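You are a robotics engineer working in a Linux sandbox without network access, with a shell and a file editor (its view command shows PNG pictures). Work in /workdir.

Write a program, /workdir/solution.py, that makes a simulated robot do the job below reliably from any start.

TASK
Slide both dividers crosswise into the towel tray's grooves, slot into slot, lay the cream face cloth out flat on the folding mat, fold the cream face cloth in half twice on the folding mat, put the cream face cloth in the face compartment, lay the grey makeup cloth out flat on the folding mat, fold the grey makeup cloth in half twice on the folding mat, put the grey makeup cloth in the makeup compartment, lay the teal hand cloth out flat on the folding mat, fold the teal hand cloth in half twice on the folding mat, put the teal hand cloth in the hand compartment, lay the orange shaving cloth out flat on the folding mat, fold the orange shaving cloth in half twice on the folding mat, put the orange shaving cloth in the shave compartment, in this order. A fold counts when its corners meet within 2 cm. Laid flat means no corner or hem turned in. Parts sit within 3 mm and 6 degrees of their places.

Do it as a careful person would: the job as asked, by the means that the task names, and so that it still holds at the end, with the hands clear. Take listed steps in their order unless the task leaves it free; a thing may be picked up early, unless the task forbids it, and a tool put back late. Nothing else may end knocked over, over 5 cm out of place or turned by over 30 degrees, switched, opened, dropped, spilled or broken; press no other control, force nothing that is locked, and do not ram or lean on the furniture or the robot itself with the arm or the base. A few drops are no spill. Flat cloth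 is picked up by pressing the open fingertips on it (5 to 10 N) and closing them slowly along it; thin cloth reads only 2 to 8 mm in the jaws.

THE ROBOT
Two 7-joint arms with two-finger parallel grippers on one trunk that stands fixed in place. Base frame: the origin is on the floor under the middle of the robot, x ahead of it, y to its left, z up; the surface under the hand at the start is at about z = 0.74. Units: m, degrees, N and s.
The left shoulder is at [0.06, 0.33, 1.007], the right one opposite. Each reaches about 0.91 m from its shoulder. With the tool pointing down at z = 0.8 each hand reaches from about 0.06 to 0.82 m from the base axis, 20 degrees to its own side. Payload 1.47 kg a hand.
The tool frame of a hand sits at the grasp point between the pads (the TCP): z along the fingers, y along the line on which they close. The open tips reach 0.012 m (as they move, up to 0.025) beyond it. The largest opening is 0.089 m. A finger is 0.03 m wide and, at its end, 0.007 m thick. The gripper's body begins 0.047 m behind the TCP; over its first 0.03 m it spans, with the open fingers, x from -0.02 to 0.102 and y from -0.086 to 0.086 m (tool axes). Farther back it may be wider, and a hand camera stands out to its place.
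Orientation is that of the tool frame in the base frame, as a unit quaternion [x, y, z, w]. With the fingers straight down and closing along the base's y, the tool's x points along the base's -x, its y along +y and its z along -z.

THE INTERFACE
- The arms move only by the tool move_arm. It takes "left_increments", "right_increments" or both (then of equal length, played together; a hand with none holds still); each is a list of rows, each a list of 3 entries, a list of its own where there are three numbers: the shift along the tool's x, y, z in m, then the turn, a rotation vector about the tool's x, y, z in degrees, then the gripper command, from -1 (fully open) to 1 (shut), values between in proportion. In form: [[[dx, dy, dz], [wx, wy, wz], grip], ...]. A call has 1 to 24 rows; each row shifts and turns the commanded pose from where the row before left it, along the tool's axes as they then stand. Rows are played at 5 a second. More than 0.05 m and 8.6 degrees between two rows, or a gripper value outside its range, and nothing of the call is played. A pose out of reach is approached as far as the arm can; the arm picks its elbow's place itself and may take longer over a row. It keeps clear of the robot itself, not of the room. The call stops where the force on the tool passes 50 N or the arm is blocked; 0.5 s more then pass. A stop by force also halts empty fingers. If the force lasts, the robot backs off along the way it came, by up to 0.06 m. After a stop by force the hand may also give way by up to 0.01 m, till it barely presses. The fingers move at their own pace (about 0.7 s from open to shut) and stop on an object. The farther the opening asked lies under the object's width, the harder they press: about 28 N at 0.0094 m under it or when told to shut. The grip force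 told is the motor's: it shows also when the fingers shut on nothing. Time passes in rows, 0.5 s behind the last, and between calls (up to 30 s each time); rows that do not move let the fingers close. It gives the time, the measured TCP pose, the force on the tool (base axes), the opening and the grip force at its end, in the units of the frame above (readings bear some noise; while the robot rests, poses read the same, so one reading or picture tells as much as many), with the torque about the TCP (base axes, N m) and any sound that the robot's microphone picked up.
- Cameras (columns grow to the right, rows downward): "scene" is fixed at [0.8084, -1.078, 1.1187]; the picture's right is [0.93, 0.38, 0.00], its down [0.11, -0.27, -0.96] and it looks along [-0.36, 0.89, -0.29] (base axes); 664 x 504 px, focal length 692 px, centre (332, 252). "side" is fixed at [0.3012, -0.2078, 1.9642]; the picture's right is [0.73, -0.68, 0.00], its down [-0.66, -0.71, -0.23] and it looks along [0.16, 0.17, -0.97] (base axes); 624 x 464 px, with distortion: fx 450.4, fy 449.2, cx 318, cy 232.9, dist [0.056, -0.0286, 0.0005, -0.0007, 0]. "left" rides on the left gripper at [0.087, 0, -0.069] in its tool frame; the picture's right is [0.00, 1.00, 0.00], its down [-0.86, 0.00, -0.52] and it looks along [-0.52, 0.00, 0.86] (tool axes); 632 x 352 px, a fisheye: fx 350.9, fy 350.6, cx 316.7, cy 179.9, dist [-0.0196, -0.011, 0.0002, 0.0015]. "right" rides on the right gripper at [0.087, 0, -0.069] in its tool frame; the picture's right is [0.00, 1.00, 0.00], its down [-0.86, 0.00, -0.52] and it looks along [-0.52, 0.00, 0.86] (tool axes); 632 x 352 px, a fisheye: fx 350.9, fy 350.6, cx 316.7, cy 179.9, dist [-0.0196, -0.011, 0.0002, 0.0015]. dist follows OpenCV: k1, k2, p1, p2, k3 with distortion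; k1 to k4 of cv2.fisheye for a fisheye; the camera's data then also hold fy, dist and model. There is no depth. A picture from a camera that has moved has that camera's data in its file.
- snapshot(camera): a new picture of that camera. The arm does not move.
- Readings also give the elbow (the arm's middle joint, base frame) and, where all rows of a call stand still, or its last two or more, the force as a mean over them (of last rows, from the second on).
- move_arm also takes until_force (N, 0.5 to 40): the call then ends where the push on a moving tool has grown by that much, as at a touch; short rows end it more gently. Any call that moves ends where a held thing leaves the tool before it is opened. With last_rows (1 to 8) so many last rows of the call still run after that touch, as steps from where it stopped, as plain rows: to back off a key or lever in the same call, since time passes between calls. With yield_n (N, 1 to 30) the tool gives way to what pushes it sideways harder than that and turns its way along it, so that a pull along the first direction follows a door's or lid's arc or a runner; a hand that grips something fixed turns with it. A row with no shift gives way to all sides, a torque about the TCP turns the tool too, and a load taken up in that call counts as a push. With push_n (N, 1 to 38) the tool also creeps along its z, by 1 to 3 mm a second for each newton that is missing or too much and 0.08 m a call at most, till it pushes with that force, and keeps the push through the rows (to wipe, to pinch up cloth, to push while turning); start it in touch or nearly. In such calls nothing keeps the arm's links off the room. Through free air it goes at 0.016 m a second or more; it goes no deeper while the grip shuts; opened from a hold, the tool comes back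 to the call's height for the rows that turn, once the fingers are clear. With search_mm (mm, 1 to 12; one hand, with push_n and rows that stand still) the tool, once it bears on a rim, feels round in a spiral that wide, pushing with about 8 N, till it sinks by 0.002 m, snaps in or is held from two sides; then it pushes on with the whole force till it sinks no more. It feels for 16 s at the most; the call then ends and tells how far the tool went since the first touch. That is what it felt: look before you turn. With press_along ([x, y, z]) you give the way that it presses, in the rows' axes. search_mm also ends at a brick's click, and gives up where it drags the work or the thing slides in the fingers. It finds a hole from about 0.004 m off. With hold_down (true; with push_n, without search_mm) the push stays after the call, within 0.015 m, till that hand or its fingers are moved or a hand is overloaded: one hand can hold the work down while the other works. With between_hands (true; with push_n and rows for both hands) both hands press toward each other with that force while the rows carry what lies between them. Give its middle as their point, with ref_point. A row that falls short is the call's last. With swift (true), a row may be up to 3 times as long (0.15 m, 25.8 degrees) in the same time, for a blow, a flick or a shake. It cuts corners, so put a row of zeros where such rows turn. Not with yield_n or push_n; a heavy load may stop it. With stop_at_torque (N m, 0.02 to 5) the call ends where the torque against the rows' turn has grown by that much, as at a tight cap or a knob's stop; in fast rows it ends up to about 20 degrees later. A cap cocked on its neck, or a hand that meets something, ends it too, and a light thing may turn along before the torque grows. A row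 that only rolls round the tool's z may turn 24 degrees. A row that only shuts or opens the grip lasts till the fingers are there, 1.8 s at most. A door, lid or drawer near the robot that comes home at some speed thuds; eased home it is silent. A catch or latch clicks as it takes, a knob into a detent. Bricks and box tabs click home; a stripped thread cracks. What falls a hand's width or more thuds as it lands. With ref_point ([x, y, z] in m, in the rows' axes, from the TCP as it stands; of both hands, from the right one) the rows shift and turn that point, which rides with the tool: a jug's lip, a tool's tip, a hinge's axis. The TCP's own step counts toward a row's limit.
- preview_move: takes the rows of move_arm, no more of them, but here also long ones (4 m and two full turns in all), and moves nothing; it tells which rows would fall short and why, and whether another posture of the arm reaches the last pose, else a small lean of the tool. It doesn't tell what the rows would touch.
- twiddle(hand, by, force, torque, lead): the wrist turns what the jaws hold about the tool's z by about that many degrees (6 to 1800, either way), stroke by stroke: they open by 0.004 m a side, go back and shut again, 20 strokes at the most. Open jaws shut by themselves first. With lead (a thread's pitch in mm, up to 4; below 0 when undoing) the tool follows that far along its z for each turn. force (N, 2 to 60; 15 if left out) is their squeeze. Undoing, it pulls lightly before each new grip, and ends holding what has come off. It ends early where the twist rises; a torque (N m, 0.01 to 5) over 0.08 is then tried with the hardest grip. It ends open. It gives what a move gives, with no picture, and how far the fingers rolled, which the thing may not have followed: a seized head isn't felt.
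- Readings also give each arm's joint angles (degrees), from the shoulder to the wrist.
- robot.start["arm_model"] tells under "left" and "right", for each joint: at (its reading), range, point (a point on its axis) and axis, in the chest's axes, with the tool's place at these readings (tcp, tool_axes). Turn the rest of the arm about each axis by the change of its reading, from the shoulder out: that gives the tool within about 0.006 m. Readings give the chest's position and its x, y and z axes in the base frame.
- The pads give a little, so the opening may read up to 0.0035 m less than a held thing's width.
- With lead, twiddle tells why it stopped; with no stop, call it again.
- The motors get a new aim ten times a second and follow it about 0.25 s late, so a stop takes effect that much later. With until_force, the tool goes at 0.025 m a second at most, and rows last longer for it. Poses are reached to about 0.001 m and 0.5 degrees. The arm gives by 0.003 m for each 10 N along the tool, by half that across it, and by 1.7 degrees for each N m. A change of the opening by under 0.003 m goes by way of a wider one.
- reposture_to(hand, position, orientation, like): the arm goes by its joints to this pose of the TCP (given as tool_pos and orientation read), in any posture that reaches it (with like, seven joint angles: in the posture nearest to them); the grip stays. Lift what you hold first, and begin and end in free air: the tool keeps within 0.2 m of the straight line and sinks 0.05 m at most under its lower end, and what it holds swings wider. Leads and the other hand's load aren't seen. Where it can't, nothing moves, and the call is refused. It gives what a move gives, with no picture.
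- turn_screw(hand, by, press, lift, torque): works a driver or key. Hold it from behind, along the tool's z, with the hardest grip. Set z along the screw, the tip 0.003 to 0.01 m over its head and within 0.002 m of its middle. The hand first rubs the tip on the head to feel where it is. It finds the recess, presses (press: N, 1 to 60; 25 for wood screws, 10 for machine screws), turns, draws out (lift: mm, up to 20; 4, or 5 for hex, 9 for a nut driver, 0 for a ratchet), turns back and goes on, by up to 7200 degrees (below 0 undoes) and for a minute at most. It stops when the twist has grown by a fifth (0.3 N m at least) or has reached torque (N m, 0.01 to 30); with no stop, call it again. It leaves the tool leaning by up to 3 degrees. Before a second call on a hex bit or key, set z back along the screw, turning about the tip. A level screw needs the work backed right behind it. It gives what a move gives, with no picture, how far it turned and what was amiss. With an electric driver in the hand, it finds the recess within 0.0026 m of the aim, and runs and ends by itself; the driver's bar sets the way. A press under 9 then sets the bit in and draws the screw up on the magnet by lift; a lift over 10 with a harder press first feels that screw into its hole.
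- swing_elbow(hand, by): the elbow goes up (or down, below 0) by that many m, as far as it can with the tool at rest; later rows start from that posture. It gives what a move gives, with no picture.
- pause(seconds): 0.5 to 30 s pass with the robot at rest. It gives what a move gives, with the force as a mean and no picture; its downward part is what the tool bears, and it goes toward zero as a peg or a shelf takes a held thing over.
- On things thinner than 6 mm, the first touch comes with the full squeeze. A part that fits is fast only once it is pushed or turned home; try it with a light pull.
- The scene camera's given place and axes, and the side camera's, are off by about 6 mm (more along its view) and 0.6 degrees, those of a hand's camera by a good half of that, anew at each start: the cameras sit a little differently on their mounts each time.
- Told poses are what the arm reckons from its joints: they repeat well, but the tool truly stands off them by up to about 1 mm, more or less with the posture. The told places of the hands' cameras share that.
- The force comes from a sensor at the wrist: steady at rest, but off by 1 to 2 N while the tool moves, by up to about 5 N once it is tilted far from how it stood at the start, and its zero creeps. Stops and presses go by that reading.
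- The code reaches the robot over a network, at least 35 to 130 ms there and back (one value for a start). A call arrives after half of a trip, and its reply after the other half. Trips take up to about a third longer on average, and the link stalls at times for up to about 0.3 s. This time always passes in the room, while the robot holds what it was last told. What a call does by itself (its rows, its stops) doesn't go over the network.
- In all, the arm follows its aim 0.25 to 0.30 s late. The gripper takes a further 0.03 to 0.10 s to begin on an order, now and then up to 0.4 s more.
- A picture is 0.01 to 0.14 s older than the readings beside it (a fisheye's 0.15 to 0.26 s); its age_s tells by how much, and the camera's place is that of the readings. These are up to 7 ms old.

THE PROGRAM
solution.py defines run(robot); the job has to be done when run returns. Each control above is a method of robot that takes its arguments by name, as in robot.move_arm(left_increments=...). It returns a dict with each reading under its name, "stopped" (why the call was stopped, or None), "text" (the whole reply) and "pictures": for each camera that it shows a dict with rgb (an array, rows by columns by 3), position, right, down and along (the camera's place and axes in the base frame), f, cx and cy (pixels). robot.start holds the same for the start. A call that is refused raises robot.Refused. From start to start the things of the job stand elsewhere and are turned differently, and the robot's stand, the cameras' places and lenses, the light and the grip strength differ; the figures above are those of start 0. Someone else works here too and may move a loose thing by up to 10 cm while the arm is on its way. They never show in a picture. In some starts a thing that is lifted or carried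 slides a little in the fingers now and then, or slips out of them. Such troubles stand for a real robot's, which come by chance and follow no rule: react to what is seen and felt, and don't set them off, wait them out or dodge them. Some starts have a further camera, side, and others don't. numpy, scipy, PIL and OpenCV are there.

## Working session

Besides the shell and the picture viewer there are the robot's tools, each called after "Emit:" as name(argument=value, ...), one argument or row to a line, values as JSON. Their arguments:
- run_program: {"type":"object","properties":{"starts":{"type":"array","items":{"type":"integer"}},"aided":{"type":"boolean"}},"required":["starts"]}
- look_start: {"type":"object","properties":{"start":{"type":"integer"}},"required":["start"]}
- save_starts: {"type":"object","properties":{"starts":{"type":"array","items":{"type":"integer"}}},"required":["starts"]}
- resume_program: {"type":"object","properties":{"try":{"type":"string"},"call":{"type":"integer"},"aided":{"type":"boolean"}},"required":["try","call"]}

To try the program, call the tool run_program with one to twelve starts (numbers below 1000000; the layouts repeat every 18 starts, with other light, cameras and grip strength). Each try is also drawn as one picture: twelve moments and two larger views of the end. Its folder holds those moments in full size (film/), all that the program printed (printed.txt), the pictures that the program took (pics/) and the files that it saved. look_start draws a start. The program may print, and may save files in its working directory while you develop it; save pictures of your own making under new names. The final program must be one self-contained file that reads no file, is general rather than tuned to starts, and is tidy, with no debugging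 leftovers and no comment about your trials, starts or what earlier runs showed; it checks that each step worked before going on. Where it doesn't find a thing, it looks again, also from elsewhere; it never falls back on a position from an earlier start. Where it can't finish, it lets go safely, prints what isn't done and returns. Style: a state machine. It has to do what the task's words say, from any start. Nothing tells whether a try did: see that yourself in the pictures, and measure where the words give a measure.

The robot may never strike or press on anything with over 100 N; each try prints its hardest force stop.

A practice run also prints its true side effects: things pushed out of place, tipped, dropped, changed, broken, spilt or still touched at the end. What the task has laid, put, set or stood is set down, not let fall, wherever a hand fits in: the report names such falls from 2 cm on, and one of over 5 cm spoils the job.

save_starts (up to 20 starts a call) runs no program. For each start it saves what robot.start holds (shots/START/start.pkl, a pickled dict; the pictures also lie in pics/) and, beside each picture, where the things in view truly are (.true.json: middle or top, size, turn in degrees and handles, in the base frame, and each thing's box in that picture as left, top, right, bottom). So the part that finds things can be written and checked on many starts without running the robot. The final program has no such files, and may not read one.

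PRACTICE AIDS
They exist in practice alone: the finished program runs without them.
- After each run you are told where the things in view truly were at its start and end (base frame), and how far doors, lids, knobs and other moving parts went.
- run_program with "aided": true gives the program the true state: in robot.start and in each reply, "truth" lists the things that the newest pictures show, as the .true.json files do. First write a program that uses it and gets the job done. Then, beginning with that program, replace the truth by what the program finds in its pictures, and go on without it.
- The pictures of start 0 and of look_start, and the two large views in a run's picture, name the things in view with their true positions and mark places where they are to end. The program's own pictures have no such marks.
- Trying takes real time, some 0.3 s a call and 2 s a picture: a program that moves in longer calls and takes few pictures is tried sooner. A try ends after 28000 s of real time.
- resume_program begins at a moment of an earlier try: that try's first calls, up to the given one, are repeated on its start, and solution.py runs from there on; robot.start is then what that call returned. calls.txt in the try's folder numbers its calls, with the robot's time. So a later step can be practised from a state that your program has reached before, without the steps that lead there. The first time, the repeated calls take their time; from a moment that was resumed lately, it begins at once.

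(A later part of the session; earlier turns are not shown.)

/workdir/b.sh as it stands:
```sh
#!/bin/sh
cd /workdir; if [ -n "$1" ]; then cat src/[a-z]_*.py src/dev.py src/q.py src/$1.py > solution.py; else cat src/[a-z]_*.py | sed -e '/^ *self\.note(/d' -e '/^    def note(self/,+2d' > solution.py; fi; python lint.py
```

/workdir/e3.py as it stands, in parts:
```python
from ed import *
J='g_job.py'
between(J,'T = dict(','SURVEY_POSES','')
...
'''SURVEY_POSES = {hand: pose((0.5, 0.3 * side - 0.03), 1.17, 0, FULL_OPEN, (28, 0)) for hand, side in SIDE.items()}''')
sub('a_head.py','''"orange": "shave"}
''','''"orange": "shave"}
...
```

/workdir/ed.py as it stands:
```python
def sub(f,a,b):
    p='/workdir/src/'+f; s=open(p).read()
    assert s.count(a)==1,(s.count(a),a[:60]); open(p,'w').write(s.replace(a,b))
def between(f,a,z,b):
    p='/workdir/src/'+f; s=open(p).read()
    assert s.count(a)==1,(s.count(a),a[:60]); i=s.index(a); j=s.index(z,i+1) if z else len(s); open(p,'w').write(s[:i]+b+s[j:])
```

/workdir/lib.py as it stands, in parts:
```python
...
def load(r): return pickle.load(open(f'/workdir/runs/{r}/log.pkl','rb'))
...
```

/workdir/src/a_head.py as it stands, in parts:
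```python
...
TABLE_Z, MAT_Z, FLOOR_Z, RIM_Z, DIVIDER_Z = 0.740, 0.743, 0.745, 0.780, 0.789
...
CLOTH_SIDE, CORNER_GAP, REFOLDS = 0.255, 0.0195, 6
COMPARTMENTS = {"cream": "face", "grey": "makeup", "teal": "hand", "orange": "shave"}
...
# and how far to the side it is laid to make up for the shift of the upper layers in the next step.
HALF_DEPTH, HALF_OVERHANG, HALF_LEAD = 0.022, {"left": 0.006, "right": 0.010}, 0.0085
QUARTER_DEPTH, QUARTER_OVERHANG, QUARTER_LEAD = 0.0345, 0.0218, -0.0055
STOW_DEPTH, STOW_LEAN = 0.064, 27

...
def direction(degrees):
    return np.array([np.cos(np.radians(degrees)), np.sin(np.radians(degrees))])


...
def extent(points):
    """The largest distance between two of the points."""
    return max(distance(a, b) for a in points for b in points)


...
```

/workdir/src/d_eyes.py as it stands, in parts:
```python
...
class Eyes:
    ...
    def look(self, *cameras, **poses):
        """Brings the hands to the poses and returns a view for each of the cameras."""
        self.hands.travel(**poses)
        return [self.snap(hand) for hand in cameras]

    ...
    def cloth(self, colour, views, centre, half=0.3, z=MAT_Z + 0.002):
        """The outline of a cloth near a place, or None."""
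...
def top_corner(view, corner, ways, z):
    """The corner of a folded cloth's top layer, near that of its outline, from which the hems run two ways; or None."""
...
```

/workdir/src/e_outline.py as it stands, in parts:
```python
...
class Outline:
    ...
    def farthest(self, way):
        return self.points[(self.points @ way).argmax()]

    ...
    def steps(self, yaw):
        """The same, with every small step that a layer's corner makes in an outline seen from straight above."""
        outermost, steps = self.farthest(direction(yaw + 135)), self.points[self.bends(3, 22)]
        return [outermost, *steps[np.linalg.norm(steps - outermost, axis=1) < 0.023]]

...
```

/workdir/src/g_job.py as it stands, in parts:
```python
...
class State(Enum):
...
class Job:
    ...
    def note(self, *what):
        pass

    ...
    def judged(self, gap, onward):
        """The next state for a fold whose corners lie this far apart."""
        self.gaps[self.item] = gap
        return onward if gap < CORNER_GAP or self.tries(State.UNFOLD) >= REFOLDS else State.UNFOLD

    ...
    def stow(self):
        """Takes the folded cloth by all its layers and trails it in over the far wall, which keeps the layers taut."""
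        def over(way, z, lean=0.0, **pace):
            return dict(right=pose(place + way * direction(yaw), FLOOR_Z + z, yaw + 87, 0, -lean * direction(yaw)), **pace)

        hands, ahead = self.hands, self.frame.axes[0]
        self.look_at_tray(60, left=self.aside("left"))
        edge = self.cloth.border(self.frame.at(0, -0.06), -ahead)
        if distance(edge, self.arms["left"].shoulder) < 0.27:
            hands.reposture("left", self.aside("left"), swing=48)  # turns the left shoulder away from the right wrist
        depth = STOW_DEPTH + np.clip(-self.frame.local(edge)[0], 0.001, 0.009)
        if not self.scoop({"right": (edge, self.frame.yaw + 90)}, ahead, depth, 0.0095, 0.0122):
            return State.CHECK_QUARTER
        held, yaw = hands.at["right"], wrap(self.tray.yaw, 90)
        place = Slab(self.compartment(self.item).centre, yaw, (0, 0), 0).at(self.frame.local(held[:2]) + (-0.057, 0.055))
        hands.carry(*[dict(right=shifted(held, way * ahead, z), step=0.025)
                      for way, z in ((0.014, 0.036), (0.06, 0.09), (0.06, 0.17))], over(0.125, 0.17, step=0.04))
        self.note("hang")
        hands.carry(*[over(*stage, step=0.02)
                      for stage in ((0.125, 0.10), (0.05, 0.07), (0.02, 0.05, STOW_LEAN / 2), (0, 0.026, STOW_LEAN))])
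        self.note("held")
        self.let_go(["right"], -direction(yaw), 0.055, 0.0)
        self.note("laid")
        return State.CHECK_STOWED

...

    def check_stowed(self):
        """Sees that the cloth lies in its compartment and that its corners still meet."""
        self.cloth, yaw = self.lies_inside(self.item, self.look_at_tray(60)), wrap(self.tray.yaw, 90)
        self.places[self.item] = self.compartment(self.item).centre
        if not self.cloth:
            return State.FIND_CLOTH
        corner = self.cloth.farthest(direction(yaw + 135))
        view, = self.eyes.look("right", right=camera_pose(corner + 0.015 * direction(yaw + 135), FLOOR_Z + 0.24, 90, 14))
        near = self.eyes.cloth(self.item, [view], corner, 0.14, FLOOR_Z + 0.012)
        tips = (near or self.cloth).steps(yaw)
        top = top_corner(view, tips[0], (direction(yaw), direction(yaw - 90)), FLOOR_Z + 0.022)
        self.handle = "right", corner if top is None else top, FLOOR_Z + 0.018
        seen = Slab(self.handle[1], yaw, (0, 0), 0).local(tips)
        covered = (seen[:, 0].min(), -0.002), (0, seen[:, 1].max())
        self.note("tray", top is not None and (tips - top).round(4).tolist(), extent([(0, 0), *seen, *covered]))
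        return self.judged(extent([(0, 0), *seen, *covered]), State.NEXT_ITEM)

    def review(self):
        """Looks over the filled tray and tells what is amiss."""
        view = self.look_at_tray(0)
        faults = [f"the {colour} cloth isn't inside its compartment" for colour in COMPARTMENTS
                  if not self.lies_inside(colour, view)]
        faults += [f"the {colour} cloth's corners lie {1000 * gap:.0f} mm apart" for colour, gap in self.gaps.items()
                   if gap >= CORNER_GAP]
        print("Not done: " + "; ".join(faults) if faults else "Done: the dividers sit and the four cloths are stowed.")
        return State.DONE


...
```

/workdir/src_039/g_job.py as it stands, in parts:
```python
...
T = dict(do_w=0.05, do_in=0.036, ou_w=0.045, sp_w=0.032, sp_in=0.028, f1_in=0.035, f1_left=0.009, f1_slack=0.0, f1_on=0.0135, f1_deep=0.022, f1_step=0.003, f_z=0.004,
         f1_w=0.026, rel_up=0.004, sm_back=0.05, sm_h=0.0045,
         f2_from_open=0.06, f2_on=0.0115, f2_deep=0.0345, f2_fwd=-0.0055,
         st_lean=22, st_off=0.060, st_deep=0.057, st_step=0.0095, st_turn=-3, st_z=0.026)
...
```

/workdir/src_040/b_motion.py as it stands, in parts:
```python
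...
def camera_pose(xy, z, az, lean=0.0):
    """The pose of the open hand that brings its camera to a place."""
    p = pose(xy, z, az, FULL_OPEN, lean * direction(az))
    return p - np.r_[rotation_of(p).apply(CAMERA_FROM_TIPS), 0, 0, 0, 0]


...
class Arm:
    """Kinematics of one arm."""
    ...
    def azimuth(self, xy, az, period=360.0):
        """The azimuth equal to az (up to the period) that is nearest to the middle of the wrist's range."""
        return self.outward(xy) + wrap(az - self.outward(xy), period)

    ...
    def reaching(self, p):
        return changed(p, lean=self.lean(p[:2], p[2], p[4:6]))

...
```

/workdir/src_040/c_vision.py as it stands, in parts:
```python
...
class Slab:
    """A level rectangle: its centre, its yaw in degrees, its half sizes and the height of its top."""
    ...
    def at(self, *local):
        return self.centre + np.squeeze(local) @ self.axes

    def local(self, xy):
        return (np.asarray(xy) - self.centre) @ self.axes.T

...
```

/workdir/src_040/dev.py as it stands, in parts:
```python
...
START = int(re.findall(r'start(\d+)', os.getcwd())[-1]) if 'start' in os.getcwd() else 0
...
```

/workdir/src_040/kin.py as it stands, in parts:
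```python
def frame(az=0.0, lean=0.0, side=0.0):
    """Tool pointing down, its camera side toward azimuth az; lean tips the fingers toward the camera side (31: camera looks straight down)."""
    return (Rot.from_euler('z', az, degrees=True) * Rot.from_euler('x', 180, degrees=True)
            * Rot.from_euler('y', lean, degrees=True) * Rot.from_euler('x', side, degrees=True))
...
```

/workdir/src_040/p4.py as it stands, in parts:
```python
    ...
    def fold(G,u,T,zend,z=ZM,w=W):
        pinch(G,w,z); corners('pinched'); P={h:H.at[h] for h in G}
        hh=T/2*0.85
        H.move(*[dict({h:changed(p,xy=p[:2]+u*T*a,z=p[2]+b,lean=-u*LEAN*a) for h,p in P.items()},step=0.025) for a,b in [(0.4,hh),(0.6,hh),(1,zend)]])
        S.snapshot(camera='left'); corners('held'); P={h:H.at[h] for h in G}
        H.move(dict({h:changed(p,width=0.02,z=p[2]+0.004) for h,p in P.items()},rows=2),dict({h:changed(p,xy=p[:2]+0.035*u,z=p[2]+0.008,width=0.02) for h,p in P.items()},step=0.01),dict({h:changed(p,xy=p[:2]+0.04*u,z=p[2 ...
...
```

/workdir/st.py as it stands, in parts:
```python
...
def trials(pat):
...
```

```bash
cd /workdir; python - <<'E'
from st import *
o=[1,0,3,2]
for pat in ('034','036','038','039'):
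    G={}
    for t in trials(pat):
        S=t['S']
        if 'laid' not in S or 'f2' not in S: continue
        ks=['f2',[k for k in S if k.startswith('scoop')][-1],'hang',[k for k in S if k.startswith('held')][-1],'laid']
        if len([k for k in S if k.startswith('scoop')])!=3: continue
        G.setdefault((t['T'].get('st_off'),t['T'].get('st_deep')),[]).append([S[k]['c'][o]-S[k]['c'][2] for k in ks])
    for k,A in sorted(G.items()):
        A=np.array(A); print(pat,k,len(A))
        for n,a,s in zip('f2 scoop hang held laid'.split(),np.median(A,0),(A-A[:,:1]).std(0)): print('   ',n,*map(f,a[:3]),' sd',*map(f,s[:3]))
E
```

```text
034 (0.05, 0.06) 6
    f2 (0,-0,-17) (5,3,-12) (4,11,-5)  sd (0,0,0) (0,0,0) (0,0,0)
    scoop (2,-6,-35) (2,6,-22) (-0,9,-9)  sd (5,4,13) (9,2,13) (3,5,13)
    hang (-18,-6,-37) (-8,6,-19) (-2,10,-10)  sd (6,5,15) (10,3,12) (5,4,8)
    held (-16,-4,-37) (-8,6,-20) (-4,10,-10)  sd (5,3,16) (10,2,12) (5,5,8)
    laid (3,-1,-15) (5,6,-12) (9,13,-5)  sd (6,5,2) (3,2,3) (2,2,4)
034 (0.05, 0.068) 6
    f2 (-1,0,-18) (10,8,-12) (-0,10,-7)  sd (0,0,0) (0,0,0) (0,0,0)
    scoop (0,-6,-25) (1,7,-9) (-4,7,-10)  sd (4,4,11) (6,1,12) (6,3,11)
    hang (-10,-6,-32) (-2,7,-11) (-6,4,-9)  sd (6,3,10) (7,1,9) (9,3,8)
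    held (-11,-9,-42) (-2,8,-10) (-5,4,-9)  sd (5,5,11) (7,1,10) (9,3,9)
    laid (4,-2,-14) (8,10,-13) (-0,12,-8)  sd (5,3,2) (4,2,2) (2,3,1)
034 (0.064, 0.06) 6
    f2 (-0,-1,-19) (6,8,-13) (0,7,-7)  sd (0,0,0) (0,0,0) (0,0,0)
    scoop (-1,-14,-34) (-4,5,-34) (-5,0,-28)  sd (5,6,7) (4,3,11) (3,4,14)
    hang (-29,-20,-37) (-26,2,-28) (-23,0,-20)  sd (10,4,12) (12,3,10) (14,4,10)
    held (-28,-13,-46) (-24,2,-30) (-25,-0,-24)  sd (8,6,10) (10,3,9) (12,5,11)
    laid (4,-3,-17) (10,8,-13) (4,8,-6)  sd (2,3,2) (2,2,2) (3,0,3)
034 (0.064, 0.068) 6
    f2 (-2,0,-22) (-3,7,-16) (-5,5,-9)  sd (0,0,0) (0,0,0) (0,0,0)
    scoop (-7,-13,-44) (-10,-1,-32) (-11,0,-24)  sd (15,5,14) (13,8,19) (10,4,17)
    hang (-27,-14,-34) (-22,4,-25) (-16,4,-16)  sd (16,11,12) (18,7,14) (15,5,13)
    held (-26,-16,-36) (-23,4,-28) (-17,4,-16)  sd (19,10,12) (20,8,14) (17,5,13)
    laid (-6,-2,-18) (-3,8,-14) (-0,10,-8)  sd (2,3,1) (3,1,1) (1,1,1)
036 (0.056, 0.058) 6
    f2 (-4,4,-19) (-1,12,-13) (-5,10,-7)  sd (0,0,0) (0,0,0) (0,0,0)
    scoop (-12,-7,-41) (-14,6,-34) (-14,5,-26)  sd (10,8,15) (10,8,17) (10,7,17)
    hang (-25,-4,-36) (-22,10,-23) (-21,6,-17)  sd (16,10,12) (15,9,11) (15,7,11)
    held (-27,-6,-37) (-25,9,-24) (-22,5,-19)  sd (16,9,12) (15,8,12) (15,7,12)
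    laid (-5,2,-19) (-3,13,-13) (0,12,-7)  sd (8,2,1) (5,3,1) (1,2,1)
036 (0.056, 0.063) 8
    f2 (-2,4,-20) (-2,12,-14) (-3,9,-8)  sd (0,0,0) (0,0,0) (0,0,0)
    scoop (1,-0,-31) (-6,8,-24) (-6,7,-16)  sd (10,5,12) (10,5,13) (6,3,13)
    hang (-12,-2,-30) (-12,10,-21) (-9,8,-14)  sd (16,7,12) (17,5,10) (12,2,9)
    held (-13,-3,-33) (-12,10,-22) (-9,8,-14)  sd (16,7,11) (17,5,10) (12,2,8)
    laid (-8,1,-18) (-6,12,-13) (1,13,-8)  sd (9,4,2) (4,2,2) (1,1,1)
038 (0.06, 0.054) 11
    f2 (-2,3,-20) (-1,12,-12) (-4,7,-6)  sd (0,0,0) (0,0,0) (0,0,0)
    scoop (-12,-7,-45) (-15,2,-41) (-16,2,-31)  sd (7,4,10) (9,3,10) (8,5,11)
    hang (-42,-3,-43) (-43,5,-29) (-35,5,-24)  sd (12,8,9) (12,8,10) (13,7,10)
    held (-49,-1,-42) (-52,3,-31) (-39,5,-16)  sd (24,7,13) (16,7,14) (16,7,12)
    laid (-8,0,-17) (-5,13,-12) (0,11,-6)  sd (17,3,2) (5,2,1) (3,1,1)
038 (0.06, 0.057) 10
    f2 (-4,2,-20) (-2,12,-14) (-4,8,-7)  sd (0,0,0) (0,0,0) (0,0,0)
    scoop (-10,-10,-37) (-12,4,-31) (-12,3,-26)  sd (8,4,10) (8,3,10) (8,3,11)
    hang (-41,-4,-40) (-40,4,-32) (-35,3,-24)  sd (15,6,9) (17,5,9) (17,4,9)
    held (-32,-2,-29) (-36,6,-20) (-32,4,-12)  sd (19,5,13) (20,5,11) (19,4,11)
    laid (-4,1,-18) (-4,12,-13) (-0,12,-7)  sd (12,3,2) (5,1,1) (2,1,1)
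039 (0.06, 0.056) 11
    f2 (1,2,-19) (5,12,-13) (-2,8,-8)  sd (0,0,0) (0,0,0) (0,0,0)
    scoop (-4,-14,-31) (-5,5,-24) (-8,3,-16)  sd (5,9,11) (5,5,14) (4,4,13)
    hang (-21,-16,-35) (-13,7,-19) (-11,4,-13)  sd (12,9,15) (12,5,12) (11,6,11)
    held (-40,-10,-37) (-22,9,-15) (-13,5,-7)  sd (18,9,11) (18,5,7) (18,6,7)
    laid (-1,-2,-18) (3,11,-14) (-1,11,-7)  sd (5,4,1) (3,2,2) (3,1,1)
039 (0.06, 0.06) 11
    f2 (3,4,-19) (3,13,-12) (-4,7,-7)  sd (0,0,0) (0,0,0) (0,0,0)
    scoop (-1,-5,-29) (-7,6,-23) (-8,2,-15)  sd (4,8,6) (3,7,7) (4,5,7)
    hang (-13,-3,-31) (-12,9,-21) (-11,3,-14)  sd (21,34,25) (10,6,7) (9,5,7)
    held (-31,-6,-29) (-25,5,-14) (-15,2,-6)  sd (16,22,10) (10,5,6) (11,5,3)
    laid (-4,0,-17) (-1,13,-13) (0,12,-7)  sd (24,24,2) (3,2,2) (2,1,2)
```

```bash
cd /workdir; cp -r src src_049
python - <<'E'
from ed import *
sub('a_head.py','STOW_DEPTH, STOW_LEAN = 0.064, 27','STOW_DEPTH, STOW_OFFSET, STOW_LEAN = 0.064, 0.06, 27')
sub('a_head.py','0.010}, 0.0085','0.010}, 0.008')
sub('a_head.py','0.0345, 0.0218,','0.0345, 0.0233,')
sub('g_job.py','self.frame.at(0, -0.06)','self.frame.at(0, -STOW_OFFSET)')
between('g_job.py','        corner = self.cloth.farthest(direction(yaw + 135))\n','    def review(self)','''        far_left = self.look_down(yaw + 45, 45)[1].farthest(direction(yaw + 15))
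        view, near = self.look_down(yaw + 135, 90)
        tips = near.steps(yaw)
        top = top_corner(view, tips[0], (direction(yaw), direction(yaw - 90)), FLOOR_Z + 0.022)
        self.handle = "right", tips[0] if top is None else top, FLOOR_Z + 0.018
        fold, *seen = Slab(self.handle[1], yaw, (0, 0), 0).local([far_left, *tips])
        # Lower layers that have slid show at the far fold; their corners then lie that much farther in.
        covered = (np.min(seen, 0)[0], -0.002), (0, np.max(seen, 0)[1]), (max(2 * fold[0] - CLOTH_SIDE, 0), 0)
        self.note("tray", top is not None and (tips - top).round(4).tolist(), fold, extent([(0, 0), *seen, *covered]))
        return self.judged(extent([(0, 0), *seen, *covered]), State.NEXT_ITEM)

''')
sub('g_job.py','    def check_stowed(self):','''    def look_down(self, toward, az):
        """The view and the outline of the stowed cloth from straight above its corner that points toward an azimuth."""
        corner = self.cloth.farthest(direction(toward))
        view, = self.eyes.look("right", right=camera_pose(corner + 0.015 * direction(toward), FLOOR_Z + 0.24, az, 14))
        return view, self.eyes.cloth(self.item, [view], corner, 0.14, FLOOR_Z + 0.012) or self.cloth

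    def check_stowed(self):''')
E
sed -n '/def look_down/,/def review/p' src/g_job.py; sed -n '/def review/,$p' src/g_job.py | head -5
cat > src/x6.py <<'E'
CORNER_GAP=.03
class Exp(Dev):
    LIMIT=1100; SNAP=(); LOOPS=12
    def tune(s):
        k=START+list(COMPARTMENTS).index(s.item)
        T['STOW_OFFSET']=globals()['STOW_OFFSET']=(.028,.042,.076)[k%3]
E
./b.sh x6; python - <<'E'
from lib import *
st=pickle.load(open('shots/0/start.pkl','rb')); A=Arm(st,'right')
for m in ((.465,.05),(.465,.1),(.415,-.05),(.365,.15),(.365,0)):
    o=[]
    for q in ((1,1),(1,-1),(-1,1),(-1,-1)):
        p=camera_pose(np.array(m)+(.065,-.39)+np.array(q)*(.09,.085)+(.075,.07),FLOOR_Z+.24,45,14); o.append((A.reaching(p)-p)[4:6].round().tolist())
    print(m,o)
E
```

```text
    def look_down(self, toward, az):
        """The view and the outline of the stowed cloth from straight above its corner that points toward an azimuth."""
        corner = self.cloth.farthest(direction(toward))
        view, = self.eyes.look("right", right=camera_pose(corner + 0.015 * direction(toward), FLOOR_Z + 0.24, az, 14))
        return view, self.eyes.cloth(self.item, [view], corner, 0.14, FLOOR_Z + 0.012) or self.cloth

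    def check_stowed(self):
        """Sees that the cloth lies in its compartment and that its corners still meet."""
        self.cloth, yaw = self.lies_inside(self.item, self.look_at_tray(60)), wrap(self.tray.yaw, 90)
        self.places[self.item] = self.compartment(self.item).centre
        if not self.cloth:
            return State.FIND_CLOTH
        far_left = self.look_down(yaw + 45, 45)[1].farthest(direction(yaw + 15))
        view, near = self.look_down(yaw + 135, 90)
        tips = near.steps(yaw)
        top = top_corner(view, tips[0], (direction(yaw), direction(yaw - 90)), FLOOR_Z + 0.022)
        self.handle = "right", tips[0] if top is None else top, FLOOR_Z + 0.018
        fold, *seen = Slab(self.handle[1], yaw, (0, 0), 0).local([far_left, *tips])
        # Lower layers that have slid show at the far fold; their corners then lie that much farther in.
        covered = (np.min(seen, 0)[0], -0.002), (0, np.max(seen, 0)[1]), (max(2 * fold[0] - CLOTH_SIDE, 0), 0)
        self.note("tray", top is not None and (tips - top).round(4).tolist(), fold, extent([(0, 0), *seen, *covered]))
        return self.judged(extent([(0, 0), *seen, *covered]), State.NEXT_ITEM)

    def review(self):
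    def review(self):
        """Looks over the filled tray and tells what is amiss."""
        view = self.look_at_tray(0)
        faults = [f"the {colour} cloth isn't inside its compartment" for colour in COMPARTMENTS
                  if not self.lies_inside(colour, view)]
built ok 1706 lines
(0.465, 0.05) [[0.0, 0.0], [0.0, 0.0], [0.0, 0.0], [0.0, 0.0]]
(0.465, 0.1) [[0.0, 0.0], [0.0, 0.0], [0.0, 0.0], [0.0, 0.0]]
(0.415, -0.05) [[0.0, 0.0], [0.0, 0.0], [0.0, 0.0], [0.0, 0.0]]
(0.365, 0.15) [[0.0, 0.0], [0.0, 0.0], [0.0, 0.0], [0.0, 0.0]]
(0.365, 0) [[0.0, 0.0], [0.0, 0.0], [0.0, 0.0], [0.0, 0.0]]
```

```bash
cd /workdir; cat >> src/x6.py <<'E'
    def check_stowed(s):
        n=super().check_stowed()
        if s.cloth:
            c=s.cloth.farthest(direction(135))
            s.eyes.look("right",right=camera_pose(c+(.02,-.01),FLOOR_Z+.175,90,14)); s.note('vA')
            s.eyes.look("right",right=camera_pose(c+(.02,.065),FLOOR_Z+.175,90,7)); s.note('vB')
        return n
E
./b.sh x6
```

```text
built ok 1713 lines
```

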